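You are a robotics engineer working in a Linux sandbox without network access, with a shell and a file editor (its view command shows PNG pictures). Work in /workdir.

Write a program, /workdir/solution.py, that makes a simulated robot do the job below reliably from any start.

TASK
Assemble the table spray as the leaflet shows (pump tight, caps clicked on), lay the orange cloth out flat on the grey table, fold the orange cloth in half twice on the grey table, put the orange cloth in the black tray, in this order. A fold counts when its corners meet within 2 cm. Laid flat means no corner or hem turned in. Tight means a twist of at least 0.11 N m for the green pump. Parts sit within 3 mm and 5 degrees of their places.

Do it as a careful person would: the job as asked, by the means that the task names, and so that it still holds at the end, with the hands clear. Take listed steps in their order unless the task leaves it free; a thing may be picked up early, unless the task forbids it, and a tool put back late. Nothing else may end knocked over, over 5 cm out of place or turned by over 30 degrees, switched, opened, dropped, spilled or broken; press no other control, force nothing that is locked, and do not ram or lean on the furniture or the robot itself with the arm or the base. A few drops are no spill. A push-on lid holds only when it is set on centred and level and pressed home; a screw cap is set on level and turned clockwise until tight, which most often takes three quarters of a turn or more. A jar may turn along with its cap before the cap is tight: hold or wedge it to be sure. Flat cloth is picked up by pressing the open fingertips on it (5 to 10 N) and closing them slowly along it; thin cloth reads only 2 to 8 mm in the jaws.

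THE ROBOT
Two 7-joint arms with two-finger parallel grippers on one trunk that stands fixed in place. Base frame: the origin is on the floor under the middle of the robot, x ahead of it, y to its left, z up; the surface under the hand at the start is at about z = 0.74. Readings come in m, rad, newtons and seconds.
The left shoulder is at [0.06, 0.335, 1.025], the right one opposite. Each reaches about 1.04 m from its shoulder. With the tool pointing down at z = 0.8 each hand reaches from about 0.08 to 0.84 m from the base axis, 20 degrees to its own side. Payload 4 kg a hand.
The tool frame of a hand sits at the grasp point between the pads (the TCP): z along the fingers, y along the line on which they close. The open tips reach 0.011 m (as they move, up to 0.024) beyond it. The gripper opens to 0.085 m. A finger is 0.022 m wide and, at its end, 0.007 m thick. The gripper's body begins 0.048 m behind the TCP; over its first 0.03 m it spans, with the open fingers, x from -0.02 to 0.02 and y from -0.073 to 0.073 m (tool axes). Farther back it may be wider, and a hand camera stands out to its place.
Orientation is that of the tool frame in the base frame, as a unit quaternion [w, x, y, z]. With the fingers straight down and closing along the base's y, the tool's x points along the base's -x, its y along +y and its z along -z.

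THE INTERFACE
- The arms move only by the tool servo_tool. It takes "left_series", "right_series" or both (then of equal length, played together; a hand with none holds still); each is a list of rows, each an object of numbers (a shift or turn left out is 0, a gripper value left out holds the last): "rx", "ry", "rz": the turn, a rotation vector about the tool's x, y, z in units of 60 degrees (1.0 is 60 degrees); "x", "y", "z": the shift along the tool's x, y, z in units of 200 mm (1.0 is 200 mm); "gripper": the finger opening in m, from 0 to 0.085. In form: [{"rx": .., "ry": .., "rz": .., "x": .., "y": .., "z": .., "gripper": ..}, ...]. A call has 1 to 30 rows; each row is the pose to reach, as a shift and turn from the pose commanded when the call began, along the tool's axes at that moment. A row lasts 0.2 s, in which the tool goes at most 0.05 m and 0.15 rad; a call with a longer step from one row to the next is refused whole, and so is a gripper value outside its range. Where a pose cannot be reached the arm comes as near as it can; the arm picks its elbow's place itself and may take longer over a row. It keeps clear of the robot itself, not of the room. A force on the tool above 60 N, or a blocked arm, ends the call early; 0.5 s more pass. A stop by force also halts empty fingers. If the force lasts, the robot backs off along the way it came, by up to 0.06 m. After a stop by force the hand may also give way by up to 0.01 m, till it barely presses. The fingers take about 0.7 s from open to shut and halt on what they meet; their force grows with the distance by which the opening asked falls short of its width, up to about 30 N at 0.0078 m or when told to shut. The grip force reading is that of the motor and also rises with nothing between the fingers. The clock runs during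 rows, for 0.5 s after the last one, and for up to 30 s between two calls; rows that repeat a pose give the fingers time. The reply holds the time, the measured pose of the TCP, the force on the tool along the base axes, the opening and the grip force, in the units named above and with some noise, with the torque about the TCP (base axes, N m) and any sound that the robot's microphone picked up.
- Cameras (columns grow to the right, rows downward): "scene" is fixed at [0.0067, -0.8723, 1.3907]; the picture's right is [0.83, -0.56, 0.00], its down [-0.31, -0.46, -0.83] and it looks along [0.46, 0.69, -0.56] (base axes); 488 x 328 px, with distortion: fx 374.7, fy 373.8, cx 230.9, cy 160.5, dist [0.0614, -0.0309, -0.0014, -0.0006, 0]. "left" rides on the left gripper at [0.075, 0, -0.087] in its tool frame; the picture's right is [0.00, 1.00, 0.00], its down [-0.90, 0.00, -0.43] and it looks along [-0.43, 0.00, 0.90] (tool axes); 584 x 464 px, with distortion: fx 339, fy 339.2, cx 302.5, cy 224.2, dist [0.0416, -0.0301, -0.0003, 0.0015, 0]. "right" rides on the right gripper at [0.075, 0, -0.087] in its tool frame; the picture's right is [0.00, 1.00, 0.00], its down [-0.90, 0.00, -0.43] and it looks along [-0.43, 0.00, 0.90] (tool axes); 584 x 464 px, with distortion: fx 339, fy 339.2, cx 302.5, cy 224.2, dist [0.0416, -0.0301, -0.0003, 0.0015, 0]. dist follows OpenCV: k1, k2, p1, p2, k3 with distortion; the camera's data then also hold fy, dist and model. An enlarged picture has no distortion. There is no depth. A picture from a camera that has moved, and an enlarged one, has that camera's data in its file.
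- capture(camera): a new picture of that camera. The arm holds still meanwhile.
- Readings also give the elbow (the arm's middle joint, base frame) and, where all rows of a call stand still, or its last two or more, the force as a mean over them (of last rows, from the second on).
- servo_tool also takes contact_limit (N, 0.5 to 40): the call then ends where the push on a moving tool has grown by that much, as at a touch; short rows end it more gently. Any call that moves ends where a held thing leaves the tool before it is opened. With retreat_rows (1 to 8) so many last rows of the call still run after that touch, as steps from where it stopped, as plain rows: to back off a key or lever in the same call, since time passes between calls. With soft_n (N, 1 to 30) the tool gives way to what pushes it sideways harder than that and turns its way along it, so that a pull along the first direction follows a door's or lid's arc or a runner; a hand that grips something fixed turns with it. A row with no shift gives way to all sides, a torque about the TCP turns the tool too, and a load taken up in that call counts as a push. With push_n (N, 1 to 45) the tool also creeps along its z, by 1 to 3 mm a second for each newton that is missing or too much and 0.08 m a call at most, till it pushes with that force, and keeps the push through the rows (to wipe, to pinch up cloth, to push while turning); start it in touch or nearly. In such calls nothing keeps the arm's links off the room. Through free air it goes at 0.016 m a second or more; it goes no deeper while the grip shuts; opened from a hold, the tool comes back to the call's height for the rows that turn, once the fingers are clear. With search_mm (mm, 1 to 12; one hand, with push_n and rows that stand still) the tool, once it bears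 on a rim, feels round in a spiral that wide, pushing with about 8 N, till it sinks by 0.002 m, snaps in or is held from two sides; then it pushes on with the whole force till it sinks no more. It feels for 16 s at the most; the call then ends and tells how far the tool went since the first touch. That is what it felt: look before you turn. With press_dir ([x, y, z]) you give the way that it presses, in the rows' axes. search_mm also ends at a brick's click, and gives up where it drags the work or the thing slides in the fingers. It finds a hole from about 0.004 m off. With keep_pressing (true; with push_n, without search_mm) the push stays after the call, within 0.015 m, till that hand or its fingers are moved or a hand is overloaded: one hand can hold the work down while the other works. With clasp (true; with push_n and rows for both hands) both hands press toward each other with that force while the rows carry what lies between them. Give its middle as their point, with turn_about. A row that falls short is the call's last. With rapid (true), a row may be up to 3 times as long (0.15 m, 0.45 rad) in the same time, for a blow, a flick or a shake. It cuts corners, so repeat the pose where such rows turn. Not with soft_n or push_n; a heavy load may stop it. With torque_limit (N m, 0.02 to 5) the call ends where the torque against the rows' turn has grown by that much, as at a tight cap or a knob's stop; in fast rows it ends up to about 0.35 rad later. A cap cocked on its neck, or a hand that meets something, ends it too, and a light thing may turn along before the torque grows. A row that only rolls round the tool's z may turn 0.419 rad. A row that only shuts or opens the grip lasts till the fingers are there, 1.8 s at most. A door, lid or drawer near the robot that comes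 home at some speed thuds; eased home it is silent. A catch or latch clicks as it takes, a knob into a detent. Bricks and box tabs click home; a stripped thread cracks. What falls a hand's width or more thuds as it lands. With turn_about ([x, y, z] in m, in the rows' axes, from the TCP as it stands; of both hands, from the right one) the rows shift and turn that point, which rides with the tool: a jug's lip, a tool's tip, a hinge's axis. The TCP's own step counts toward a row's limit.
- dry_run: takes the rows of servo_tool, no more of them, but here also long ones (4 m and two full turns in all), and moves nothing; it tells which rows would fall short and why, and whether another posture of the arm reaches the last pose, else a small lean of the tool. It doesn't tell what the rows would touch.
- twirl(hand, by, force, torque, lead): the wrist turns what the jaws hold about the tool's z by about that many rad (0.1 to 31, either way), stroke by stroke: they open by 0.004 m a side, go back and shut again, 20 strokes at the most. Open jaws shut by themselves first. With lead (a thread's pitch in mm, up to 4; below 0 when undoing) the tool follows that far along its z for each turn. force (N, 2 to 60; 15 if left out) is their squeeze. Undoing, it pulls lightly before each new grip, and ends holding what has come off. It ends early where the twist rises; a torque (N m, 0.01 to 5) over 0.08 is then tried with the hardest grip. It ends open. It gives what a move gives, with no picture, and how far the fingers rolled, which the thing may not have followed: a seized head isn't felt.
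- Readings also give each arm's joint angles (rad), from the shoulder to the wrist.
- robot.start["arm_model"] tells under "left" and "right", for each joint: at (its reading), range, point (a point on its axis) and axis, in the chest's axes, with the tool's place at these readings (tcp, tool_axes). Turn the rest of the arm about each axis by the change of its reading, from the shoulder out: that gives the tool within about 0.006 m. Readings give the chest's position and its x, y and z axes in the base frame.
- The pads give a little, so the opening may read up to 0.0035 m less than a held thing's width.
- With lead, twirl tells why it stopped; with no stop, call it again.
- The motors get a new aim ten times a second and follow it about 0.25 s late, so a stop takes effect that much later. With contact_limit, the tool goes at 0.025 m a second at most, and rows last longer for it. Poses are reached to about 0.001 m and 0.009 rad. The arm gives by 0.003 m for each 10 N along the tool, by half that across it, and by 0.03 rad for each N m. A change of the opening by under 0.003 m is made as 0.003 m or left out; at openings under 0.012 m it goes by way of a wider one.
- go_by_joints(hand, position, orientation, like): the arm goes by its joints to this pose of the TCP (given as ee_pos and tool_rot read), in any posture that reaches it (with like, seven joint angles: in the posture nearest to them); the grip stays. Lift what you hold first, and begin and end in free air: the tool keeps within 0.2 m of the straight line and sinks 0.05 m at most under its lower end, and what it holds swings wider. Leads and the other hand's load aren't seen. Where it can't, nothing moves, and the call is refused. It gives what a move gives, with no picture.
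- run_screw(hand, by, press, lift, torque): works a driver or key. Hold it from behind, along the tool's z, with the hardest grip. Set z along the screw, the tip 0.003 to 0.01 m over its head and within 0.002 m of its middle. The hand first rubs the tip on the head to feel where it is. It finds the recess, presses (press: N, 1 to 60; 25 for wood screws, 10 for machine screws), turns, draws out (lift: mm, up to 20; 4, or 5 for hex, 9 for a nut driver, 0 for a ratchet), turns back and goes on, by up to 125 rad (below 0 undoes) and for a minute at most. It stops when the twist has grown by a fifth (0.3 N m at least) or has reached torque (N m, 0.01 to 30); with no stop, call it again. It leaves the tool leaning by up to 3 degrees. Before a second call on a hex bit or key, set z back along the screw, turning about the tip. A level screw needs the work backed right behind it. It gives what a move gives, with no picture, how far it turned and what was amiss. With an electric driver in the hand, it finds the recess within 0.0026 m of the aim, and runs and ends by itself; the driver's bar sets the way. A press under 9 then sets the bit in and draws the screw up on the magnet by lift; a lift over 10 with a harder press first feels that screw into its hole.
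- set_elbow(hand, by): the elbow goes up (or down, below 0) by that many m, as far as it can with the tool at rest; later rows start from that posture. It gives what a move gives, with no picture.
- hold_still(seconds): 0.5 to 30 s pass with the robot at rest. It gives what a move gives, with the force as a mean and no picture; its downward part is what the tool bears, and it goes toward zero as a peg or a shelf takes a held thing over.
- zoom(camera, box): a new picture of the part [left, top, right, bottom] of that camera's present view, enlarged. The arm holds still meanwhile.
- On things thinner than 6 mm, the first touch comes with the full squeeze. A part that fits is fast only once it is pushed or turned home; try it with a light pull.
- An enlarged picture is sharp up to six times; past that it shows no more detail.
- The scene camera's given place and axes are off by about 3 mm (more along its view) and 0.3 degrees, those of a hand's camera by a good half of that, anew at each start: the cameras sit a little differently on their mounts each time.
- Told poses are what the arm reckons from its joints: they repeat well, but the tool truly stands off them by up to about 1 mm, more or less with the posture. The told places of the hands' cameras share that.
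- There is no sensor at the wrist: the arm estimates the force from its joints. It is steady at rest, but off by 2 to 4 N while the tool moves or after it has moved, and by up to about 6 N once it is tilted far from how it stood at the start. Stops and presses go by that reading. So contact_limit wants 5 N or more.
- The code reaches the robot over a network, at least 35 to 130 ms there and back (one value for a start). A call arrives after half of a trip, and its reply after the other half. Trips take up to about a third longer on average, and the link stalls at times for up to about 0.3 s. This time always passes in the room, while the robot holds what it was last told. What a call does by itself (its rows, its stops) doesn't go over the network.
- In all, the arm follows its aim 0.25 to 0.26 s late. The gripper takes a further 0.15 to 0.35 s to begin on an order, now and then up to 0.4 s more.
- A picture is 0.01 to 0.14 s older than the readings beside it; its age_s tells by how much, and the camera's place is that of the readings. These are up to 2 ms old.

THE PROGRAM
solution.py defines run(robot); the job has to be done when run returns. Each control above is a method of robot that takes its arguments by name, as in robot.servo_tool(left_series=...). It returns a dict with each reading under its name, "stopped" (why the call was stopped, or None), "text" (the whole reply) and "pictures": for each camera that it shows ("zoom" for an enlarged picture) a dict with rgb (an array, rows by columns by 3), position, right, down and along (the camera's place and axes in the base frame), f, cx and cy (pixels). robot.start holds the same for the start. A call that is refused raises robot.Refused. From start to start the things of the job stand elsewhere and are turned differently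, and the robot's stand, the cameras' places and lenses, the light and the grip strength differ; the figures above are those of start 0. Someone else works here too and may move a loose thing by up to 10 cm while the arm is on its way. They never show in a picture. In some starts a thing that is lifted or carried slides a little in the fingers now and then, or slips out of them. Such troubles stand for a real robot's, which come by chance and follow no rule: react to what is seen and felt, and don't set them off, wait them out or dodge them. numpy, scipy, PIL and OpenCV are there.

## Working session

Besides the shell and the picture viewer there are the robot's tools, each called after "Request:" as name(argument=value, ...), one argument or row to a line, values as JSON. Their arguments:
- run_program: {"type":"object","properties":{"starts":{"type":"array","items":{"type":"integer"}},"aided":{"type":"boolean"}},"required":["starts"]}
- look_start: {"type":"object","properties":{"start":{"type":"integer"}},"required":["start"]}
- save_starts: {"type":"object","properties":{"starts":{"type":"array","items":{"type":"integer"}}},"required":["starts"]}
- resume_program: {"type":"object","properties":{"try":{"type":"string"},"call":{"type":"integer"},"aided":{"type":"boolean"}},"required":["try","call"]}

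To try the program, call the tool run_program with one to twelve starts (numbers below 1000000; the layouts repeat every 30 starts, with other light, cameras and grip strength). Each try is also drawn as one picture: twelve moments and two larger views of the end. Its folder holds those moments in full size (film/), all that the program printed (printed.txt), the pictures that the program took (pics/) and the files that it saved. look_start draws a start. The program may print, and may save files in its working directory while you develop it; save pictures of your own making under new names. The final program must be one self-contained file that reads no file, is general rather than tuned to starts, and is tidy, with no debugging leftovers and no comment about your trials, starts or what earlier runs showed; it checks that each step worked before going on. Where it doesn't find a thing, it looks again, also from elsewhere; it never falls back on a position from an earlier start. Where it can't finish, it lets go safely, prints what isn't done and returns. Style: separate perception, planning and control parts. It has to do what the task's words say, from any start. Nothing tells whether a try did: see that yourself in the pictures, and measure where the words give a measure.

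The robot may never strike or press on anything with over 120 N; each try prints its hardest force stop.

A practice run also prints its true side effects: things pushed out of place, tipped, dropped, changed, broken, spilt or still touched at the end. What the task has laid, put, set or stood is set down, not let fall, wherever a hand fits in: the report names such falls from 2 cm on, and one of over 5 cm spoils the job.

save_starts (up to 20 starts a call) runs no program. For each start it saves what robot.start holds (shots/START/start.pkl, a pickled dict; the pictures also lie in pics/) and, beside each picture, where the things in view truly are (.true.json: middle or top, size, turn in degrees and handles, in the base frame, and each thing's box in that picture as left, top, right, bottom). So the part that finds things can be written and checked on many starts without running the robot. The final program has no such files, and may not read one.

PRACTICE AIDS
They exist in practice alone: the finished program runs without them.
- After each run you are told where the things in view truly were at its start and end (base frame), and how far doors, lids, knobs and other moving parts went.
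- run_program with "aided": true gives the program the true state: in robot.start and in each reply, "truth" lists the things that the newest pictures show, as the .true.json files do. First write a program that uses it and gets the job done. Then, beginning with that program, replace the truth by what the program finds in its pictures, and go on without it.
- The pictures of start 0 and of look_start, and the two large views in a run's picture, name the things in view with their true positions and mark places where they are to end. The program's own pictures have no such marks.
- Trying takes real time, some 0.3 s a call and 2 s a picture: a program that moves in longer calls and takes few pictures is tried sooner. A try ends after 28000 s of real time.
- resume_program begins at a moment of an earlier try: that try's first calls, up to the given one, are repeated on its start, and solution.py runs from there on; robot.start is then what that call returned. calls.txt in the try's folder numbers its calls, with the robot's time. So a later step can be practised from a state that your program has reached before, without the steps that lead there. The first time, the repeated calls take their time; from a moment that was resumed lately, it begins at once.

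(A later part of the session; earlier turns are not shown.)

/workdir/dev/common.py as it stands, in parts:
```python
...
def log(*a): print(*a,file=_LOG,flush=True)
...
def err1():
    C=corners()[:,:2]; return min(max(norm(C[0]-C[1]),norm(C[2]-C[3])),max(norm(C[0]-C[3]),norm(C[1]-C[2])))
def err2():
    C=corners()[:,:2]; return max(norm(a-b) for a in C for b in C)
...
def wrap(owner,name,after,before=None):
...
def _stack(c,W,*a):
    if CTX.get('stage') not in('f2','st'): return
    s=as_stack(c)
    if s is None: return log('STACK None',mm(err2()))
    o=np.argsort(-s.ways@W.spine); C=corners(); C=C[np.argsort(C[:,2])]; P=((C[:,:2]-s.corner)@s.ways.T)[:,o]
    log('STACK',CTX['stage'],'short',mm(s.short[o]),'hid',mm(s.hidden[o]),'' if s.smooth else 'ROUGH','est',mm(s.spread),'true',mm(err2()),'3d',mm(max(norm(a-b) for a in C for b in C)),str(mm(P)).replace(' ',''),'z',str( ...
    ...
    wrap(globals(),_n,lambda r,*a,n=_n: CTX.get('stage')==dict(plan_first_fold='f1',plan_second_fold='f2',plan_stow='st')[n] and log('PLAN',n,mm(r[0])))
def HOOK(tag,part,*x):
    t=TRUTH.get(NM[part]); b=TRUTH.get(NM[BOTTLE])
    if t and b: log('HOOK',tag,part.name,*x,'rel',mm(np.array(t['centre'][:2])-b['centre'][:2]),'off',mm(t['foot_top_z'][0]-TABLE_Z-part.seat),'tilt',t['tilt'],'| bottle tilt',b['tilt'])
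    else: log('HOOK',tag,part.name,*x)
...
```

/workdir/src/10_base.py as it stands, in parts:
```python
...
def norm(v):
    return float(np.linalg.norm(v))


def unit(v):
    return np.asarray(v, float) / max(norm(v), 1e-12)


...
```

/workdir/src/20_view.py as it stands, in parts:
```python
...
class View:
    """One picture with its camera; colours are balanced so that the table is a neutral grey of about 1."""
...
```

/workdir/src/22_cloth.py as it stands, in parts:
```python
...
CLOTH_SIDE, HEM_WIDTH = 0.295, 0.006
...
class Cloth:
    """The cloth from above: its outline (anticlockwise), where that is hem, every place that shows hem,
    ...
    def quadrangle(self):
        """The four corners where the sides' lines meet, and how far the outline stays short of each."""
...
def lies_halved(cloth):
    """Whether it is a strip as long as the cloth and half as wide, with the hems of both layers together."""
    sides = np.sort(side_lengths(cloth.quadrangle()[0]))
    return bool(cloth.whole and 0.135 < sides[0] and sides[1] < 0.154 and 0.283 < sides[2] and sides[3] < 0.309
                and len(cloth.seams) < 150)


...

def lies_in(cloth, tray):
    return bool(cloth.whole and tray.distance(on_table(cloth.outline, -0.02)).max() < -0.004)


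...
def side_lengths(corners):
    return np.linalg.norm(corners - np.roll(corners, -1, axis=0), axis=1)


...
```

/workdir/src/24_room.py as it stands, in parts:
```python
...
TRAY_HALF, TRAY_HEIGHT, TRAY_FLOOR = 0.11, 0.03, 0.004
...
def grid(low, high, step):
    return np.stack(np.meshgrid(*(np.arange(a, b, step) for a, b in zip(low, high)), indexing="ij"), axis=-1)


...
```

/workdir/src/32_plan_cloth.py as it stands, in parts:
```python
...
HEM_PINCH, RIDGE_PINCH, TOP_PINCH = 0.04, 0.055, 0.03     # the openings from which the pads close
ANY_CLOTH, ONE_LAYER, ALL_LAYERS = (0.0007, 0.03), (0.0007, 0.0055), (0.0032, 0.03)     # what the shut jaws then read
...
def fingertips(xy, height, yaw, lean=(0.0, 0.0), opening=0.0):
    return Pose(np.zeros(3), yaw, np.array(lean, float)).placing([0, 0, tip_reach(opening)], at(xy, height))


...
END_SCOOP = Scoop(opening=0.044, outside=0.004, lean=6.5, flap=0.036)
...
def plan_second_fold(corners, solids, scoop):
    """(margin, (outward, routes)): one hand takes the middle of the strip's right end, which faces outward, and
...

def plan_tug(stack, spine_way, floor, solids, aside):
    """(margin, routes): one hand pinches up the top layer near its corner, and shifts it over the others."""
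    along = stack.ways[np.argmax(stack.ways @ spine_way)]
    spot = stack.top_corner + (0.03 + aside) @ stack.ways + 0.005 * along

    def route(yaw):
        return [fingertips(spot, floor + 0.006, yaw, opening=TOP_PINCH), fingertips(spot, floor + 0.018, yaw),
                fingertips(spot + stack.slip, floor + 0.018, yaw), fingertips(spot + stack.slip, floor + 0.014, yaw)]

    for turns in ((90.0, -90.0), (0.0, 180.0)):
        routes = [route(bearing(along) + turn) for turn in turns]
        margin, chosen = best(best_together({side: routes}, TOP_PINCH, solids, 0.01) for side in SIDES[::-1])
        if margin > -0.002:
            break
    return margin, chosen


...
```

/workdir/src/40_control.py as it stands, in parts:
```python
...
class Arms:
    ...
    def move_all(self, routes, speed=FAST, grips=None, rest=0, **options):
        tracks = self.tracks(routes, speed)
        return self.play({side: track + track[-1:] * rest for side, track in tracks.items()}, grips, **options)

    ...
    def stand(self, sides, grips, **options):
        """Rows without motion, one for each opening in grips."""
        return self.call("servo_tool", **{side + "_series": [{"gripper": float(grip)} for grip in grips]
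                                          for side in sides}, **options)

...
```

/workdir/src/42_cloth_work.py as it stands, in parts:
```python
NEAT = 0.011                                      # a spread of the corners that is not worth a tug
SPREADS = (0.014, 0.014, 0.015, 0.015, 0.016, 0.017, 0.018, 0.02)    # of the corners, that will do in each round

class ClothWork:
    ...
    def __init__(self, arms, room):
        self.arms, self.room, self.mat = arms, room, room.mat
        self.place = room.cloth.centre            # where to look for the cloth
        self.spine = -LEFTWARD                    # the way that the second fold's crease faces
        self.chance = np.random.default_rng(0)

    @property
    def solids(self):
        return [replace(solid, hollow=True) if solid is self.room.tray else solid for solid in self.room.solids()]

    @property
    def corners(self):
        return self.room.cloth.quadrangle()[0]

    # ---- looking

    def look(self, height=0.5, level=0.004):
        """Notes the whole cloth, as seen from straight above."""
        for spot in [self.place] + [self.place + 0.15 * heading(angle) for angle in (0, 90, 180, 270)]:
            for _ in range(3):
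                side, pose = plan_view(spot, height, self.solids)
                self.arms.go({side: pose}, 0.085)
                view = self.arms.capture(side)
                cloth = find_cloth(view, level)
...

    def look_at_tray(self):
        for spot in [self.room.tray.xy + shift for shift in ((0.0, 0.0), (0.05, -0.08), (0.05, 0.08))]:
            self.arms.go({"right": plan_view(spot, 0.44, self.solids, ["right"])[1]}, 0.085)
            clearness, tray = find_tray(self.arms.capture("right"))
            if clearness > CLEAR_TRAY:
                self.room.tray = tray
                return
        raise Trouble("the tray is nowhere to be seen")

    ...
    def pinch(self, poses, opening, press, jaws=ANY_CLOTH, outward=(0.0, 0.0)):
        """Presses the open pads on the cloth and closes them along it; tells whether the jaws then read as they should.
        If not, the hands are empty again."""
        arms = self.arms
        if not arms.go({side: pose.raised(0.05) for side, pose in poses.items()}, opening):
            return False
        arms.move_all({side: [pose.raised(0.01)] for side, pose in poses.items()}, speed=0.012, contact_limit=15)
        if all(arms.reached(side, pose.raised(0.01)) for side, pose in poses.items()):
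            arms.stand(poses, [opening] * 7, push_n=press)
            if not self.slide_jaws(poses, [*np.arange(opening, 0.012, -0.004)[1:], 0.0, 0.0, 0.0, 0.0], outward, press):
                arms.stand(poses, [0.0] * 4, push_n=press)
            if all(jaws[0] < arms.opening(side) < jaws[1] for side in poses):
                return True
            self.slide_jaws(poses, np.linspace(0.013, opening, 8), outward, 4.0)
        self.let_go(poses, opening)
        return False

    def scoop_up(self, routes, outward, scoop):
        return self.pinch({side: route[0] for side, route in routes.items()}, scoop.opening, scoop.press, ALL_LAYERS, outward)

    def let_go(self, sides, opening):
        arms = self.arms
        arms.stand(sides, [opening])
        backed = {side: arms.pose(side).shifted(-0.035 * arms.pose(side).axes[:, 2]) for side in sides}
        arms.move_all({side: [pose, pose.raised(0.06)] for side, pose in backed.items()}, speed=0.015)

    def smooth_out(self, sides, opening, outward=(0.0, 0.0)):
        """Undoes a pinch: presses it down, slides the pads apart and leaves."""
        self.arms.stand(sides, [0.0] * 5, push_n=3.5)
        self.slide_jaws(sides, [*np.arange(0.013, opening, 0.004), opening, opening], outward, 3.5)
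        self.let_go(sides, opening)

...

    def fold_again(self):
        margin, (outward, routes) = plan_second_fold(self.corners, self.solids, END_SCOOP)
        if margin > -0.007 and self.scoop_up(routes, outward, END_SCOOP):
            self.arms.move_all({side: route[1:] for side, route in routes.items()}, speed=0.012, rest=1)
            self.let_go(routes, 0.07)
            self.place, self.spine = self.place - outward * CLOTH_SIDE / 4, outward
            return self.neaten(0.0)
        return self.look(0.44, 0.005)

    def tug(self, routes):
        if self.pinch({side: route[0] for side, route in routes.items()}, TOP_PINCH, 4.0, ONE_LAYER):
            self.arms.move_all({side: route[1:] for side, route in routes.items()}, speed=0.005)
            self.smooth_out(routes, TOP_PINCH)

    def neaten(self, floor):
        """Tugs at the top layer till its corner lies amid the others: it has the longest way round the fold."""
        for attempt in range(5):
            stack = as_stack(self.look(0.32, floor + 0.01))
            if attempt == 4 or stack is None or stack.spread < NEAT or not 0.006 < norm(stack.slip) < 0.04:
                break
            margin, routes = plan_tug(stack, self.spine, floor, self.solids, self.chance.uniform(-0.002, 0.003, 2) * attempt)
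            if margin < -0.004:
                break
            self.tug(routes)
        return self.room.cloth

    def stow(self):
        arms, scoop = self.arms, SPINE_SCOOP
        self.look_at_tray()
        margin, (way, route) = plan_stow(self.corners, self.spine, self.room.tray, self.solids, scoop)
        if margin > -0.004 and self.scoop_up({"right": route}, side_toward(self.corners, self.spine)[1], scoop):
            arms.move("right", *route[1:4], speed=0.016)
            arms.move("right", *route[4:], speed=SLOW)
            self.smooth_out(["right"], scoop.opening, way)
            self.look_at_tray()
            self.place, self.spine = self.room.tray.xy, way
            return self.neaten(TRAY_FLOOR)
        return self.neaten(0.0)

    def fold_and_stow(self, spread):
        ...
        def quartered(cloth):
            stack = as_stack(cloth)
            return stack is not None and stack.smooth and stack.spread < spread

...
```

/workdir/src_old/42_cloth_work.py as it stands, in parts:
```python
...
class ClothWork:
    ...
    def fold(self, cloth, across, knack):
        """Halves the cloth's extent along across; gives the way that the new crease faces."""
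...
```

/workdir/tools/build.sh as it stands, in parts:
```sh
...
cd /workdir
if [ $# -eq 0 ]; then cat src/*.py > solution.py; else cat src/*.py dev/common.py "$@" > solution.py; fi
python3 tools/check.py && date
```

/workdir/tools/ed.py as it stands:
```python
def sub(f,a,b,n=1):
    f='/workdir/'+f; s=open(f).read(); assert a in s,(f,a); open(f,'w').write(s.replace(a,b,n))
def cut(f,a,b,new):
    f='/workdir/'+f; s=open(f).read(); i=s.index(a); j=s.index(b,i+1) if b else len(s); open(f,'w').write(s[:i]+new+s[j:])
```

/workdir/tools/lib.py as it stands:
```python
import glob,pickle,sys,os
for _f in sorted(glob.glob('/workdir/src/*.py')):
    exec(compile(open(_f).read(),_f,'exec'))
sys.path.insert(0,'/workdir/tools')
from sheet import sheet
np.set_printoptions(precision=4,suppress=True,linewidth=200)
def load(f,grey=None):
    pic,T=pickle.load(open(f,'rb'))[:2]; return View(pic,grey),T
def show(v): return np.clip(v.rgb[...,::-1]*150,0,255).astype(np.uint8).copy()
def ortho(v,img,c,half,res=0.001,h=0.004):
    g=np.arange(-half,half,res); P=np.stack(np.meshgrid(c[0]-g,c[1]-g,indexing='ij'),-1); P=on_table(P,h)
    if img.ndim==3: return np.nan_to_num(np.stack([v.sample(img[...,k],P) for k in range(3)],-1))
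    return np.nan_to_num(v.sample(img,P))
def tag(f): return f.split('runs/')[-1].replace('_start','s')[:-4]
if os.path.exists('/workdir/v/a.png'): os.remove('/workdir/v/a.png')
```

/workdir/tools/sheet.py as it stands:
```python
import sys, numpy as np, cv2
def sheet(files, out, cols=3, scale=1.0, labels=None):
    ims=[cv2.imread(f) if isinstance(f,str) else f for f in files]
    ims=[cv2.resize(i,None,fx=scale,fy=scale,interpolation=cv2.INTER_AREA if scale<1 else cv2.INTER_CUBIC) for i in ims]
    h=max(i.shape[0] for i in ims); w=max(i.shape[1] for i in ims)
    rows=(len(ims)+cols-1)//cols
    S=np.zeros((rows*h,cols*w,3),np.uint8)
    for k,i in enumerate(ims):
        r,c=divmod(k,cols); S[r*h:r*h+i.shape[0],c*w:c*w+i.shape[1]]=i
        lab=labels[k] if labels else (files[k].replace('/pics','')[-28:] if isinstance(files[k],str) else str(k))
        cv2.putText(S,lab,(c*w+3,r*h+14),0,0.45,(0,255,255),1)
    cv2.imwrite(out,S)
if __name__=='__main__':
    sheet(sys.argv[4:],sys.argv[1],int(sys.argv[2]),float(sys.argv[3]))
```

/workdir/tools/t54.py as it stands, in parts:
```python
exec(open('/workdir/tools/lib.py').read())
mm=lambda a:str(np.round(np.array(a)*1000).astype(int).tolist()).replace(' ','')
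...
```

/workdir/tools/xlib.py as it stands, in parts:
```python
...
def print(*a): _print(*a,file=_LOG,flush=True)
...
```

```bash
cd /workdir; cat tools/ed.py; cat src/10_base.py src/30_planning.py src/40_control.py
```

```text
def sub(f,a,b,n=1):
    f='/workdir/'+f; s=open(f).read(); assert a in s,(f,a); open(f,'w').write(s.replace(a,b,n))
def cut(f,a,b,new):
    f='/workdir/'+f; s=open(f).read(); i=s.index(a); j=s.index(b,i+1) if b else len(s); open(f,'w').write(s[:i]+new+s[j:])
import heapq
import itertools
import math
from dataclasses import dataclass, field, replace

import cv2
import numpy as np
from scipy import ndimage
from scipy.optimize import least_squares
from scipy.spatial import KDTree
from scipy.spatial.transform import Rotation

# ======================================================================================
# Geometry (base frame, metres; angles in degrees)
# ======================================================================================

TABLE_Z = 0.74
SIDES = ("left", "right")
SHOULDER = {"left": np.array([0.06, 0.335, 1.025]), "right": np.array([0.06, -0.335, 1.025])}
WRIST_TO_TCP = 0.31
CAMERA_AT = np.array([0.075, 0.0, -0.087])
FINGERS_DOWN = np.diag([-1.0, 1.0, -1.0])
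UP = np.array([0.0, 0.0, 1.0])
AHEAD, LEFTWARD = np.eye(2)


class Trouble(Exception):
    """A step did not work and cannot be mended."""


def norm(v):
    return float(np.linalg.norm(v))


def unit(v):
    return np.asarray(v, float) / max(norm(v), 1e-12)


def heading(angle):
    return np.array([math.cos(math.radians(angle)), math.sin(math.radians(angle))])


def bearing(v):
    return math.degrees(math.atan2(v[1], v[0]))


def left_of(v):
    return np.array([-v[1], v[0]])


def nearest_turn(angle, near):
    """The angle, give or take full turns, that lies closest to near."""
    return near + (angle - near + 180.0) % 360.0 - 180.0


def at(xy, height):
    """The point so high above the table."""
    return np.array([xy[0], xy[1], TABLE_Z + height])


def tip_reach(opening):
    """How far the fingertips stand out beyond the TCP: they swing on links."""
    return math.sqrt(0.05715 ** 2 - (opening / 2 - 0.0052) ** 2) - 0.0322


def lean_matrix(lean):
    return Rotation.from_rotvec(np.radians([lean[1], -lean[0], 0.0])).as_matrix()


@dataclass(frozen=True)
class Pose:
    """A tool pose. At yaw 0 the hand's camera is on the robot's side. The fingers point
    away from straight down by the level vector lean."""
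    p: np.ndarray
    yaw: float
    lean: np.ndarray = field(default_factory=lambda: np.zeros(2))

    @classmethod
    def from_reading(cls, position, quaternion):
        w, x, y, z = quaternion
        axes = Rotation.from_quat([x, y, z, w]).as_matrix()
        lean = unit(axes[:2, 2]) * math.degrees(math.atan2(norm(axes[:2, 2]), -axes[2, 2]))
        return cls(np.array(position, float), bearing(-(lean_matrix(lean).T @ axes)[:, 0]), lean)

    @property
    def axes(self):
        return lean_matrix(self.lean) @ Rotation.from_euler("z", self.yaw, degrees=True).as_matrix() @ FINGERS_DOWN

    @property
    def wrist(self):
        return self.p - WRIST_TO_TCP * self.axes[:, 2]

    def shifted(self, by):
        return replace(self, p=self.p + by)

    def raised(self, by):
        return self.shifted(UP * by)

    def at_z(self, z):
        return self.raised(z - self.p[2])

    def placing(self, local, point):
        """This attitude, moved so that the tool-frame point local lies at point."""
        return replace(self, p=np.asarray(point, float) - self.axes @ local)

    def toward(self, other, share):
        return Pose(self.p + (other.p - self.p) * share, self.yaw + (other.yaw - self.yaw) * share,
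                    self.lean + (other.lean - self.lean) * share)


def neutral_yaw(side, pose):
    """The yaw at which the last joint is in the middle of its range."""
    return bearing(pose.wrist - SHOULDER[side]) + 180.0


def wrist_roll(side, pose):
    return nearest_turn(pose.yaw - neutral_yaw(side, pose), 0.0)

# ======================================================================================
# Planning: reach and clearance
# ======================================================================================

UPPER_ARM, FOREARM = 0.4208, 0.3143
TRAVEL_Z = 1.02
AMPLE = 0.03                                      # more clearance than this is worth no more

HAND_BALLS = np.array([
    [0, 0, -0.07, 0.024], [0, 0.022, -0.08, 0.022], [0, -0.022, -0.08, 0.022],
    [0, 0.055, -0.072, 0.018], [0, -0.055, -0.072, 0.018],
    [0, 0, -0.125, 0.041], [0, 0, -0.165, 0.041], [0, 0, -0.21, 0.043], [0, 0, -0.26, 0.05], [0, 0, -0.31, 0.065],
    [0.08, 0, -0.098, 0.021], [0.052, 0, -0.115, 0.012], [0.056, 0.022, -0.152, 0.024], [0.056, -0.022, -0.152, 0.024],
    [-0.039, 0, -0.095, 0.024], [-0.039, 0, -0.108, 0.022]])


def finger_balls(opening):
    """Spheres (x, y, z, radius) in the tool frame round both fingers."""
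    tip, half = tip_reach(opening), opening / 2
    one = [[x, half + 0.004, tip - back, 0.0065] for x in (-0.006, 0.006) for back in (0.006, 0.018, 0.03)]
    one += [[0, half + 0.016, tip - 0.052, 0.017], [0, half / 2 + 0.037, tip - 0.07, 0.017]]
    return np.array(one + [[x, -y, z, radius] for x, y, z, radius in one])


def hand_balls(pose, opening):
    balls = np.vstack([HAND_BALLS, finger_balls(opening)])
    return pose.p + balls[:, :3] @ pose.axes.T, balls[:, 3]


def elbow_place(side, pose):
    """About where the arm puts its elbow: up, and a little to the outside."""
    line = pose.wrist - SHOULDER[side]
    length = min(max(norm(line), 0.2), UPPER_ARM + FOREARM)
    along = (UPPER_ARM ** 2 - FOREARM ** 2 + length ** 2) / (2 * length)
    way, outward = unit(line), np.array([-0.2, math.copysign(0.25, SHOULDER[side][1]), 1.0])
    return SHOULDER[side] + way * along + unit(outward - way * (outward @ way)) * math.sqrt(
        max(UPPER_ARM ** 2 - along ** 2, 0.0))


def reach_margin(side, pose):
    """How far (m; angles scaled to suit) the pose lies inside what the arm can do."""
    line = pose.wrist - SHOULDER[side]
    bend = math.degrees(math.acos(np.clip(unit(pose.wrist - elbow_place(side, pose)) @ pose.axes[:, 2], -1, 1)))
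    centres, radii = hand_balls(pose, 0.04)
    columns = min(float((Post(shoulder[:2], 0.07, 0.36).distance(centres) - radii).min()) for shoulder in SHOULDER.values())
    return min(0.725 - norm(line), norm(line) - 0.255, norm(line[:2]) - 0.12, (113 - bend) * 0.003,
               (162 - abs(wrist_roll(side, pose))) * 0.002, columns - 0.01)


def clearance(pose, opening, solids):
    centres, radii = hand_balls(pose, opening)
    body = len(HAND_BALLS)
    gaps = [(centres[:body, 2] - radii[:body]).min() - TABLE_Z]
    return float(min(gaps + [(solid.distance(centres) - radii).min() for solid in solids]))


def arm_balls(side, pose, opening):
    centres, radii = hand_balls(pose, opening)
    links = np.vstack([np.linspace(pose.wrist, elbow_place(side, pose), 7),
                       np.linspace(elbow_place(side, pose), SHOULDER[side], 8)])
    return np.vstack([centres, links]), np.r_[radii, np.full(len(links), 0.06)]


def arm_gap(poses, opening):
    """The least distance between the two arms."""
    (a, ra), (b, rb) = (arm_balls(side, poses[side], opening) for side in SIDES)
    return float((np.linalg.norm(a[:, None] - b[None], axis=2) - ra[:, None] - rb[None]).min())


def fitness(side, poses, opening, solids):
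    """The tightest margin of one hand over the poses; below zero they will not do."""
    return min([AMPLE] + [min(reach_margin(side, pose), clearance(pose, opening, solids) - 0.005) for pose in poses])


def pair_gap(routes, opening):
    """The margin between the arms on their routes, and above where these begin."""
    left, right = ([overhead(side, routes[side][0]), *routes[side]] for side in SIDES)
    return min([AMPLE] + [arm_gap(dict(zip(SIDES, poses)), opening) - 0.02 for poses in zip(left, right)])


def best(options):
    """Of (score, plan) pairs, the one with the highest score."""
    return max(options, key=lambda option: option[0], default=(-math.inf, None))


def overhead(side, pose, share=1.0):
    """The pose on the way up to the height for travel, where the hand is not too near level; drawn in as far as the
    arm's length demands."""
    top = replace(pose.at_z(max(pose.p[2], TRAVEL_Z)), lean=pose.lean * 45.0 / max(norm(pose.lean), 45.0))
    pose = pose.toward(top, share)
    line = pose.wrist - SHOULDER[side]
    beyond = norm(line[:2]) - math.sqrt(max(0.72 ** 2 - line[2] ** 2, 0.0))
    return pose.shifted(-unit(line * [1, 1, 0]) * max(beyond, 0.0))


def parked(side):
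    """Where an idle hand waits, out of the other's way and out of its pictures."""
    return Pose(np.array([0.41, math.copysign(0.54, SHOULDER[side][1]), 1.04]), 180.0)


def plan_view(xy, height, solids, sides=SIDES):
    """A hand and a pose whose camera looks straight down on xy, from as near that height as it can."""
    def rate(side, lower, back, yaw):
        lean = -heading(yaw) * 15 + AHEAD * math.degrees(back / (height - lower))
        pose = Pose(np.zeros(3), yaw, lean).placing(CAMERA_AT, at(xy - AHEAD * back, height - lower))
        margin = min(fitness(side, [pose], 0.085, solids), 0.01)
        nearer = -abs(xy[1] - SHOULDER[side][1])
        return 30 * margin - lower - 1.5 * back - 2e-4 * abs(yaw - 180) + 0.01 * nearer, (side, pose)

    return best(rate(side, lower, back, yaw) for side in sides for lower in (0.0, 0.03, 0.06, 0.1)
                for back in (0.0, 0.04, 0.09) for yaw in (180.0, 90.0, 270.0))[1]
# ======================================================================================
# Control
# ======================================================================================

MAX_ROWS = 30
FAST, GENTLE, SLOW = 0.045, 0.025, 0.008          # metres a row
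TURN_STEP = 7.5                                   # degrees a row
EASY_POSTURE = [-0.5, 0.35, 0.0, 1.55, 0.0, 1.3, 0.3]   # of a parked arm: every joint far from its stops


class Arms:
    """Both arms, their grippers and the cameras."""

    def __init__(self, robot):
        self.robot = robot
        self.state = dict(robot.start)
        self.sounds = []
        self.busy = set()                         # hands that hold something down and must stay

    def call(self, control, **arguments):
        reply = getattr(self.robot, control)(**arguments)
        self.state.update(reply)
        self.sounds.append(str(reply.get("heard", "")))
        return reply

    # ---- readings

    def pose(self, side):
        """The measured pose, its yaw counted so that it tells how far the wrist is wound up."""
        pose = Pose.from_reading(self.state[side + "_ee_pos"], self.state[side + "_tool_rot"])
        roll = math.degrees(self.state[side + "_joint angles"][6]) * (1 if side == "right" else -1)
        return replace(pose, yaw=nearest_turn(pose.yaw, neutral_yaw(side, pose) + roll))

    def opening(self, side):
        return self.state[side + "_opening"]

    def force(self, side):
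        return np.array(self.state[side + "_wrist_force"])

    # ---- motion

    def play(self, tracks, grips=None, **options):
        """Runs through a list of poses for each hand, one a row; grips holds an opening or one for each row."""
        count = len(next(iter(tracks.values())))
        grips = {side: np.broadcast_to(grip, count) for side, grip in (grips or {}).items()}
        for first in range(0, count, MAX_ROWS):
            series = {}
            for side, track in tracks.items():
                rows = self._rows(self.pose(side), track[first:first + MAX_ROWS])
                for row, grip in zip(rows, grips[side][first:] if side in grips else ()):
                    row["gripper"] = float(grip)
                series[side + "_series"] = rows
            reply = self.call("servo_tool", **series, **options)
            if reply["stopped"] or any("out of reach" in key for key in reply):
                break
        return reply

    @staticmethod
    def _rows(origin, poses):
        """Rows from origin through the poses; a step that is too long is cut down to what a row allows."""
        back, rows = origin.axes.T, []
        shift, turn = np.zeros(3), Rotation.identity()
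        for pose in poses:
            step = back @ (pose.p - origin.p) - shift
            twist = (turn.inv() * Rotation.from_matrix(back @ pose.axes)).as_rotvec()
            shift = shift + step * min(1.0, 0.049 / max(norm(step), 1e-9))
            turn = turn * Rotation.from_rotvec(twist * min(1.0, 0.147 / max(norm(twist), 1e-9)))
            values = [*(shift / 0.2), *(turn.as_rotvec(degrees=True) / 60.0)]
            rows.append(dict(zip(("x", "y", "z", "rx", "ry", "rz"), map(float, values))))
        return rows

    def tracks(self, routes, speed, wound=False):
        """Poses, one a row, that take each hand through its waypoints, the hands in step."""
        last = {side: self.pose(side) for side in routes}
        tracks = {side: [] for side in routes}
        for waypoints in zip(*routes.values()):
            goals = dict(zip(routes, waypoints))
            if not wound:
                goals = {side: replace(goal, yaw=neutral_yaw(side, goal) + wrist_roll(side, goal))
                         for side, goal in goals.items()}
            rows = max(max(norm(goal.p - last[side].p) / speed,
                           math.hypot(goal.yaw - last[side].yaw, norm(goal.lean - last[side].lean)) / TURN_STEP)
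                       for side, goal in goals.items())
            rows = math.ceil(rows) if rows > 0.1 or not any(tracks.values()) else 0
            for side, goal in goals.items():
                tracks[side] += [last[side].toward(goal, (k + 1) / rows) for k in range(rows)]
            last = goals
        return tracks

    def move_all(self, routes, speed=FAST, grips=None, rest=0, **options):
        tracks = self.tracks(routes, speed)
        return self.play({side: track + track[-1:] * rest for side, track in tracks.items()}, grips, **options)

    def move(self, side, *waypoints, speed=FAST, grip=None, rest=0, **options):
        return self.move_all({side: waypoints}, speed, None if grip is None else {side: grip}, rest, **options)

    def miss(self, side, goal):
        return norm(self.pose(side).p - goal.p)

    def reached(self, side, goal):
        return self.miss(side, goal) < 0.008 and norm(self.pose(side).axes - goal.axes) < 0.1

    def settle(self, side, goal, within=0.0004):
        """Corrects the last fraction of a millimetre."""
        for _ in range(3):
            if self.miss(side, goal) < within:
                break
            self.move(side, goal, speed=SLOW, rest=1)

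    def stand(self, sides, grips, **options):
        """Rows without motion, one for each opening in grips."""
        return self.call("servo_tool", **{side + "_series": [{"gripper": float(grip)} for grip in grips]
                                          for side in sides}, **options)

    def grip(self, side, opening):
        self.stand([side], [opening])
        return self.opening(side)

    # ---- travel

    def raise_elbow(self, side):
        if self.state[side + "_elbow"][2] < elbow_place(side, self.pose(side))[2] - 0.004:
            self.call("set_elbow", hand=side, by=0.3)

    def wound_up(self, side):
        joints = self.state[side + "_joint angles"]
        return max(map(abs, joints[:5:2])) > 2.0 or joints[5] < -0.1

    def unwind(self, side):
        """Parks the hand and brings its arm back to an easy posture."""
        rest = parked(side)
        self.travel({side: rest})
        x, y, z, w = map(float, Rotation.from_matrix(rest.axes).as_quat())
        try:
            self.call("go_by_joints", hand=side, position=rest.p.tolist(), orientation=[w, x, y, z], like=EASY_POSTURE)
        except self.robot.Refused as refusal:
            print(f"The {side} arm keeps its posture: {refusal}")

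    def travel(self, goals, grip=None):
        """Moves by way of a height that clears what stands on the table. Two hands that go down together
        keep their elbows up, out of each other's way."""
        routes = {side: [overhead(side, self.pose(side), 0.5), overhead(side, self.pose(side)),
                         overhead(side, goal), overhead(side, goal, 0.5), goal] for side, goal in goals.items()}
        grips = None if grip is None else dict.fromkeys(goals, grip)
        if len(goals) == 2 and min(goal.p[2] for goal in goals.values()) < TRAVEL_Z - 0.1:
            self.move_all({side: route[:3] for side, route in routes.items()}, grips=grips)
            for side in SIDES:
                self.raise_elbow(side)
            routes = {side: route[2:] for side, route in routes.items()}
        self.move_all(routes, grips=grips)

    def go(self, goals, grip=None):
        """Parks idle hands and takes the others to their goals; tells whether they got there."""
        free = [side for side in SIDES if side not in self.busy]
        for side in filter(self.wound_up, free):
            self.unwind(side)
        for side in free:
            if side not in goals and self.miss(side, parked(side)) > 0.02:
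                self.travel({side: parked(side)})
        for last in (False, True):
            self.travel(goals, grip)
            short = [side for side, goal in goals.items() if not self.reached(side, goal)]
            if last or not short:
                return not short
            for side in short:
                self.unwind(side)

    def withdraw(self):
        """Sets down what the hands may still hold, opens them and parks them."""
        try:
            for side in SIDES:
                if 0.0007 < self.opening(side) < 0.045 and self.state[side + "_finger_force"] > 10:
                    self.move(side, self.pose(side).at_z(TABLE_Z + 0.04), speed=SLOW, contact_limit=6)
                    self.grip(side, self.opening(side) + 0.03)
            self.travel({side: parked(side) for side in SIDES})
        except self.robot.Refused as refusal:
            print(f"The hands stay where they are: {refusal}")

    # ---- pictures

    def capture(self, side):
        return View(self.call("capture", camera=side)["pictures"][side])

    def zoom(self, side, view, points, margin):
        """An enlarged picture of the part of the present view that holds the points."""
        return View(self.call("zoom", camera=side, box=view.box_round(points, margin))["pictures"]["zoom"], view.grey)
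```

```bash
cd /workdir; cp -r src src_v3; cat > /tmp/e1.py <<'E'
exec(open('/workdir/tools/ed.py').read())
cut('src/22_cloth.py','@dataclass(frozen=True)\nclass Stack','def lies_in','''@dataclass(frozen=True)
class Stack:
    """The twice folded cloth: the corner of its outline where the layers end, the two sides that start there (first
    the one that leads to the spine), how far along each of them the top layer begins, the same for the covered layers
    as far as it is known, and whether the middle is free of hems that are turned back."""
    corner: np.ndarray
    sides: np.ndarray
    short: np.ndarray
    covered: np.ndarray
    smooth: bool

    @property
    def ways(self):
        return self.sides / np.linalg.norm(self.sides, axis=1, keepdims=True)

    @property
    def top_corner(self):
        return self.corner + self.short @ self.ways

    @property
    def hidden(self):
        """How far short a covered layer may end: that also leaves the stack longer than half the cloth."""
        return np.maximum(self.covered, 2 * np.linalg.norm(self.sides, axis=1) - 0.298)

    @property
    def spread(self):
        """About how far apart the corners lie."""
        return norm(np.maximum(self.short, self.hidden))

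    @property
    def slip(self):
        """The shift that would bring the top corner amid the others."""
        return (np.clip(self.hidden / 2, 0.002, 0.008) - self.short) @ self.ways


def top_inset(cloth, corner, ways):
    """How far along two ways from a corner of the outline the top layer begins: it is what the innermost hem encloses."""
    offsets = grid((0.0, 0.0), (0.075, 0.075), 0.001)
    patches = ndimage.label(KDTree((cloth.bands - corner) @ np.linalg.inv(ways)).query(offsets)[0] > HEM_WIDTH)[0]
    if not patches[-1, -1]:
        return offsets[-1, -1]
    top = offsets[patches == patches[-1, -1]]
    return top[top.sum(axis=1) < top.sum(axis=1).min() + 0.004].min(axis=0) - 2 * HEM_WIDTH


def as_stack(cloth, spine_way, covered):
    """None if the cloth does not lie twice folded."""
    corners, gaps = cloth.quadrangle()
    lengths = side_lengths(corners)
    if not (cloth.whole and 0.25 < cloth.hem.mean() < 0.8 and 0.13 < lengths.min() and lengths.max() < 0.17):
        return None
    free = int(np.argmax(np.linalg.norm(corners - cloth.outline[~cloth.hem].mean(axis=0), axis=1)))
    if gaps[free] > 0.015:
        return None
    sides = np.array(sorted(corners[[free - 1, free - 3]] - corners[free], key=lambda side: -side @ spine_way))
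    ways = np.array([unit(side) for side in sides])
    amid = np.count_nonzero(((cloth.seams - corners[free]) @ ways.T).min(axis=1) > 0.05)
    return Stack(corners[free], sides, top_inset(cloth, corners[free], ways), covered, amid < 15)


def covered_ends(strip, stack):
    """How far short of the stack's corner its covered layers end, going by the strip that it was folded from."""
    corners, (along, across) = strip.quadrangle()[0], stack.ways
    stayed, turned = (corners[np.argmin(np.linalg.norm(corners - stack.corner - along * reach, axis=1))]
                      for reach in (0.0, CLOTH_SIDE))
    lower = stack.ways @ (stayed - stack.corner) + np.maximum(top_inset(strip, stayed, stack.ways), 0.0)
    return np.maximum(lower, (0.0, top_inset(strip, turned, np.array([-along, across]))[1]))


''')
cut('src/32_plan_cloth.py','def plan_tug','    for turns in','''def plan_tug(stack, floor, solids, aside):
    """(margin, routes): one hand pinches up the top layer near its corner, and shifts it over the others. The pad
    that opens toward the corner does the last of the way."""
    along = stack.ways[0]
    spot = stack.top_corner + ((0.035, 0.03) + aside) @ stack.ways
    goal = spot + stack.slip + 0.004 * along

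    def route(yaw):
        return [fingertips(spot, floor + 0.003, yaw, opening=TOP_PINCH), fingertips(spot, floor + 0.018, yaw),
                fingertips(goal, floor + 0.018, yaw), fingertips(goal, floor + 0.014, yaw)]

''')
f='src/42_cloth_work.py'
sub(f,'SPREADS = (0.014, 0.014, 0.015, 0.015, 0.016, 0.017, 0.018, 0.02)    # of the corners, that will do in each round',
 'SPREADS = (0.0145,) * 4 + (0.015, 0.015, 0.016, 0.017, 0.018, 0.02)     # of the corners, that will do in each round')
sub(f,'''        self.chance = np.random.default_rng(0)
''','''        self.covered = np.zeros(2)                # how far short of its corner the stack's covered layers end
        self.chance = np.random.default_rng(0)
''')
sub(f,'''    # ---- looking
''','''    @property
    def stack(self):
        return as_stack(self.room.cloth, self.spine, self.covered)

    # ---- looking
''')
sub(f,'''    def look_at_tray(self):''','''    def look_closely(self, floor):
        return self.look(0.32, floor + 0.01)

    def look_at_tray(self):''')
sub(f,'arms.stand(poses, [opening] * 7, push_n=press)','arms.stand(poses, [opening] * 7, push_n=max(press, 6.0))')
sub(f,'def smooth_out(self, sides, opening, outward=(0.0, 0.0)):','def smooth_out(self, sides, opening, outward):')
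cut(f,'    def fold_again','    def stow','''    def fold_again(self):
        strip = self.room.cloth
        margin, (outward, routes) = plan_second_fold(self.corners, self.solids, END_SCOOP)
        if margin < -0.007 or not self.scoop_up(routes, outward, END_SCOOP):
            return self.look(0.44, 0.005)
        self.arms.move_all({side: route[1:] for side, route in routes.items()}, speed=0.012, rest=1)
        self.let_go(routes, 0.07)
        self.place, self.spine = self.place - outward * CLOTH_SIDE / 4, outward
        self.look_closely(0.0)
        if self.stack is not None:
            self.covered = covered_ends(strip, self.stack)
        return self.neaten(0.0)

    def neaten(self, floor):
        """Tugs at the top layer till its corner lies amid the others: it has the longest way round the fold."""
        for attempt in range(4):
            stack = self.stack
            if stack is None or stack.spread < NEAT or norm(stack.covered) > HOPELESS or not 0.006 < norm(stack.slip) < 0.04:
                break
            margin, routes = plan_tug(stack, floor, self.solids, self.chance.uniform(-0.002, 0.003, 2) * attempt)
            if margin < -0.004:
                break
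            if self.pinch({side: route[0] for side, route in routes.items()}, TOP_PINCH, 4.0, ONE_LAYER):
                self.arms.move_all({side: route[1:] for side, route in routes.items()}, speed=0.005)
                self.smooth_out(routes, TOP_PINCH, -stack.ways[0])
            self.look_closely(floor)
        return self.room.cloth

''')
sub(f,'NEAT = 0.011                                      # a spread of the corners that is not worth a tug',
 'NEAT, HOPELESS = 0.011, 0.017                     # spreads of the corners that need no tug, and that no tug mends')
sub(f,'''            self.place, self.spine = self.room.tray.xy, way
            return self.neaten(TRAY_FLOOR)
        return self.neaten(0.0)
''','''            self.place, self.spine, self.covered = self.room.tray.xy, way, np.zeros(2)
            self.look_closely(TRAY_FLOOR)
            return self.neaten(TRAY_FLOOR)
        self.look_closely(0.0)
        return self.neaten(0.0)
''')
sub(f,'            stack = as_stack(cloth)\n','            stack = as_stack(cloth, self.spine, self.covered)\n')
sub('dev/common.py','''    s=as_stack(c)
''','''    s=as_stack(c,W.spine,np.zeros(2))
''')
sub('dev/common.py',"def HOOK(","wrap(globals(),'covered_ends',lambda r,strip,s:log('COVERED',mm(r),mm(norm(r))))\nwrap(ClothWork,'neaten',lambda c,W,f:log('NEATENED',CTX['stage'],W.stack and mm(W.stack.spread),mm(err2())))\nwrap(ClothWork,'fold_once',lambda c,W:log('F1',lies_halved(c),'true',mm(err1())))\nwrap(ClothWork,'fold_and_stow',lambda ok,W,s:log('ROUND',s,ok,W.arms.state['time_s']))\ndef HOOK(")
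E
python /tmp/e1.py
cat > tools/t57.py <<'E'
exec(open('/workdir/tools/lib.py').read())
mm=lambda a:str(np.round(np.array(a)*1000).astype(int).tolist()).replace(' ','')
for f in sys.argv[1:]:
  for k,(d,hand,seq) in enumerate(pickle.load(open(f,'rb'))):
    cl=[Cloth(**x['cloth']) for x in seq]; s=as_stack(cl[1],np.array(seq[1]['spine']),np.zeros(2))
    if s is None: print(d[-3:],None); continue
    cov=covered_ends(cl[0],s); out=''
    for x,c in zip(seq[1:],cl[1:]):
        t=as_stack(c,np.array(x['spine']),cov*(x['tag']=='seenf2')); P=x['L'][:,:2]
        out+=f" {x['tag'][4]}{t and mm(t.spread)}{'' if t is None or t.smooth else 'R'}/{mm(max(norm(u-v) for u in P for v in P))}"
    print(d[-3:],mm(cov),out)
E
python tools/t57.py v/d63.pkl v/d54.pkl; cat dev/fake.py dev/f5.py; sed -n 575,590p runs/063_start163/calls.txt | cut -c1-120
```

```text
152 [5,1]  f33/32 f32/33 f13/11 f9/8 s12/10 s12/10 s8/7
152 [12,11]  f18/20 f17/21 f18/21 f18/30 f22/34
152 [4,0]  f9/14 s12/13 s6/7
154 [17,6]  f20/22 f21/23 f18/22 f18/23 f18/19 s15/18 s16/20 s17/18 s12/18 s13/18
157 [15,7]  f16/18 s8/16
158 [7,3]  f13/16 f15/18 f7/10 s11/10 s10/11
158 [9,-1]  f15/15 f13/17 f9/13 s13/16 s16/21 s20/21 s24/21 sNone/22
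158 [2,0]  f13/17 f11/18 f15/18 f15/18 f14/18 s26/32 s36/45 s29/25 s28/30 s26/20
159 [10,-1]  f10/10 s10/12
159 [7,0]  f14/13 f8/8 s16/21 s17/20 s19/21 s20/18 s3/8
159 [11,0]  f17/20 f13/16 f12/15 s10/15
161 [1,18]  f24/27 f27/31 f29/37 f26/31 f23/31 s25/31 s24/32 s24/32 s25/33 s24/32
161 [9,2]  f17/20 f15/17 f17/17 f10/13 s14/15 s16/18 s17/18 s16/19 s16/19
163 [0,11]  f15/16 f18/21 f18/20 f19/21 f19/21 s25/25 s19/20 s11/16
166 [12,4]  f18/19 f12/13 s15/18 s7/12
168 [11,2]  f15/10 f13/11 f11/12 s20/15 s17/14 s16/13 s19/13 s19/15
168 [10,-1]  f24/23 f11/15 f11/16 f10/16 s15/19 s8/15
171 [15,2]  f23/24 f15/22 s28/23 s27/24 s20/23
171 [12,5]  f22/23 f13/12 f13/12 s12/14 s9/10
173 [1,0]  f10/14 s15/17 s15/17 s16/17 s16/17 s16/17
173 [12,-1]  f14/9 s13/10 s14/10 s13/10 s13/10 s13/10
179 [14,7]  f19/19 f15/19 f15/20 f15/19 s13/17 s10/15
179 [14,2]  f19/16 f14/14 f14/15 f14/13 f28/25
179 [16,6]  f25/19 f17/17 f17/18 f17/19 f17/12 s19/20 s20/22 s18/20 s19/19 s25/28
120 [14,0]  f15/15 s11/13
120 [11,-1]  f14/16 s13/13
121 [2,1]  f19/21 s37/39
121 [13,1]  f18/16 s12/11
121 [8,3]  f16/16 s14/14
122 [11,0]  f24/21
122 [0,-1]  f70R/74
122 [0,3]  f58R/64
127 [15,14]  f27/22
127 [17,7]  f27/21
128 [6,0]  f11/15 s17/15
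128 [16,10]  f27/26
130 [12,2]  f20/17 s25/24
130 [8,0]  f11/9 s12/13
133 [13,5]  f19/14 s19/18
133 [0,2]  f59R/70
133 [7,3]  f26/19
134 [0,4]  f67R/73
134 [10,2]  f25/19
134 [15,0]  f15/21 s22/17
135 [6,2]  f22/23 s33/33
135 [6,1]  f15/15 s15/11
135 [0,-1]  f105R/86
136 [12,1]  f15/19 s17/19
def true_room(arms):
    arms.call('capture',camera='scene'); T=TRUTH
    import glob
    for f in sorted(glob.glob('/workdir/runs/0[123]*_start%s/*.pkl'%os.getcwd().split('start')[-1]))[:12]:
        for k,x in pickle.load(open(f,'rb'))[1].items(): T.setdefault(k,x)
    t=T['cloth tray']; e=T['grey table']['top'][0]-0.34
    l=T.get('leaflet',dict(centre=[e+0.5,T['grey table']['top'][1]+0.05],yaw=-90)); r=Room(e,T["grey table"]["top"][1]+0.6,Block(np.array(l['centre'][:2]),l['yaw']+90,LEAFLET_HALF,0.265,0.57),Block(np.array(t['top'][:2]),t['yaw'],(0.11,0.11),0.03))
    c=np.array(T['orange cloth']['corners'])[:,:2]
    r.cloth=Cloth(resampled(np.vstack([np.linspace(a,b,30) for a,b in zip(c,np.roll(c,-1,0))])),None,None,None,True)
    for p,n in NM.items():
        if n in T: r.note(p,np.array(T[n]['centre'][:2]))
    r.stand=np.array(T.get('pump stand',T['green pump'])['centre'][:2])
    r.mat=plan_mat(r.edge,r.fixtures())
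    return r
exec(open('/workdir/dev/vars.py').read())
def run(robot):
    arms=Arms(robot); room=true_room(arms); W=ClothWork(arms,room)
    k=(int(os.path.basename(os.getcwd())[:3])-K0)%len(VARS)
    try:
        CTX.update(stage='f2'); W.look(0.32,0.01); C0=corners(); ORD=list(np.argsort(C0[:,2])); Q=W.corners
        out=side_toward(Q,-LEFTWARD)[1]; op=left_of(out)*np.sign(left_of(out)@(C0[:,:2].mean(0)-Q.mean(0)))
        def rep(tag):
            C=corners(); d=C[ORD,:2]-C[ORD[:2],:2].mean(0)
            log('RESULT',tag,'jaw',mm(arms.opening('right')),'max',mm(err2()),'lag',mm(d@out),'side',mm(d@op),'z',mm(C[ORD,2]-TABLE_Z),'top',mm(TRUTH['orange cloth']['top_z']-TABLE_Z),'base',mm((C[ORD[:2],:2]-C0[ORD[:2],:2]).mean(0)@np.c_[out,op]))
        rep('start')
        def free(): return corners()[ORD[3],:2]
        def nip(xy,w,f,way=None):
            way=out if way is None else way
            p=fingertips(xy,0.0,nearest_turn(bearing(way)-90,180),opening=w)
            arms.go({'right':p.raised(0.04)},w) if arms.miss('right',p)>0.15 else arms.move('right',p.raised(0.04),grip=w)
            arms.move('right',p.raised(0.015),speed=0.012); arms.stand(['right'],[w]*7,push_n=f)
            W.slide_jaws(['right'],[*np.arange(w,0.012,-0.004)[1:],0.,0.,0.,0.],np.zeros(2),f); rep(f'w{w} f{f} shut')
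            return arms.pose('right')
        def drop(w):
            arms.stand(['right'],[0.0]*5,push_n=3.0); W.slide_jaws(['right'],[*np.arange(0.013,w,0.004),w,w],np.zeros(2),3.0)
            arms.move('right',arms.pose('right').raised(0.04),speed=0.012); rep('left')
        exec(VARS[k],dict(globals(),**locals()))
    except Exception: log('FAILED',traceback.format_exc())
575 1517.9 s servo_tool
576 1520.0 s servo_tool
577 1524.8 s servo_tool
578 1528.9 s servo_tool
579 1529.0 s capture
580 1530.0 s servo_tool
581 1530.2 s capture
582 1530.3 s zoom
583 1536.0 s servo_tool
584 1538.2 s servo_tool
585 1540.5 s servo_tool
586 1542.5 s servo_tool
587 1547.3 s servo_tool
588 1552.1 s servo_tool
589 1553.8 s servo_tool
590 1555.9 s servo_tool
```

```bash
cd /workdir; cat > tools/t58.py <<'E'
exec(open('/workdir/tools/lib.py').read())
ims=[];labs=[]
for n in sys.argv[3:]:
    f=glob.glob(f"{sys.argv[1]}/{int(n):03d}_*.pkl")[0]; pic,T,grey=pickle.load(open(f,'rb')); v=View(pic,grey); p=np.array(T['orange cloth']['own_corners'][int(sys.argv[2])])
    o=ortho(v,v.rgb,p,0.06,0.0004); im=np.clip(o[...,::-1]*150,0,255).astype(np.uint8).copy(); cv2.circle(im,(150,150),2,(255,0,0),-1)
    ims.append(im); labs.append(f"{n} z{(p[2]-0.74)*1000:.0f}")
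sheet(ims,'/workdir/v/a.png',4,1.0,labs)
E
python tools/t58.py runs/063_start163 1 474 489 502 514 547 582 711 727
```

```text
(no output)
```

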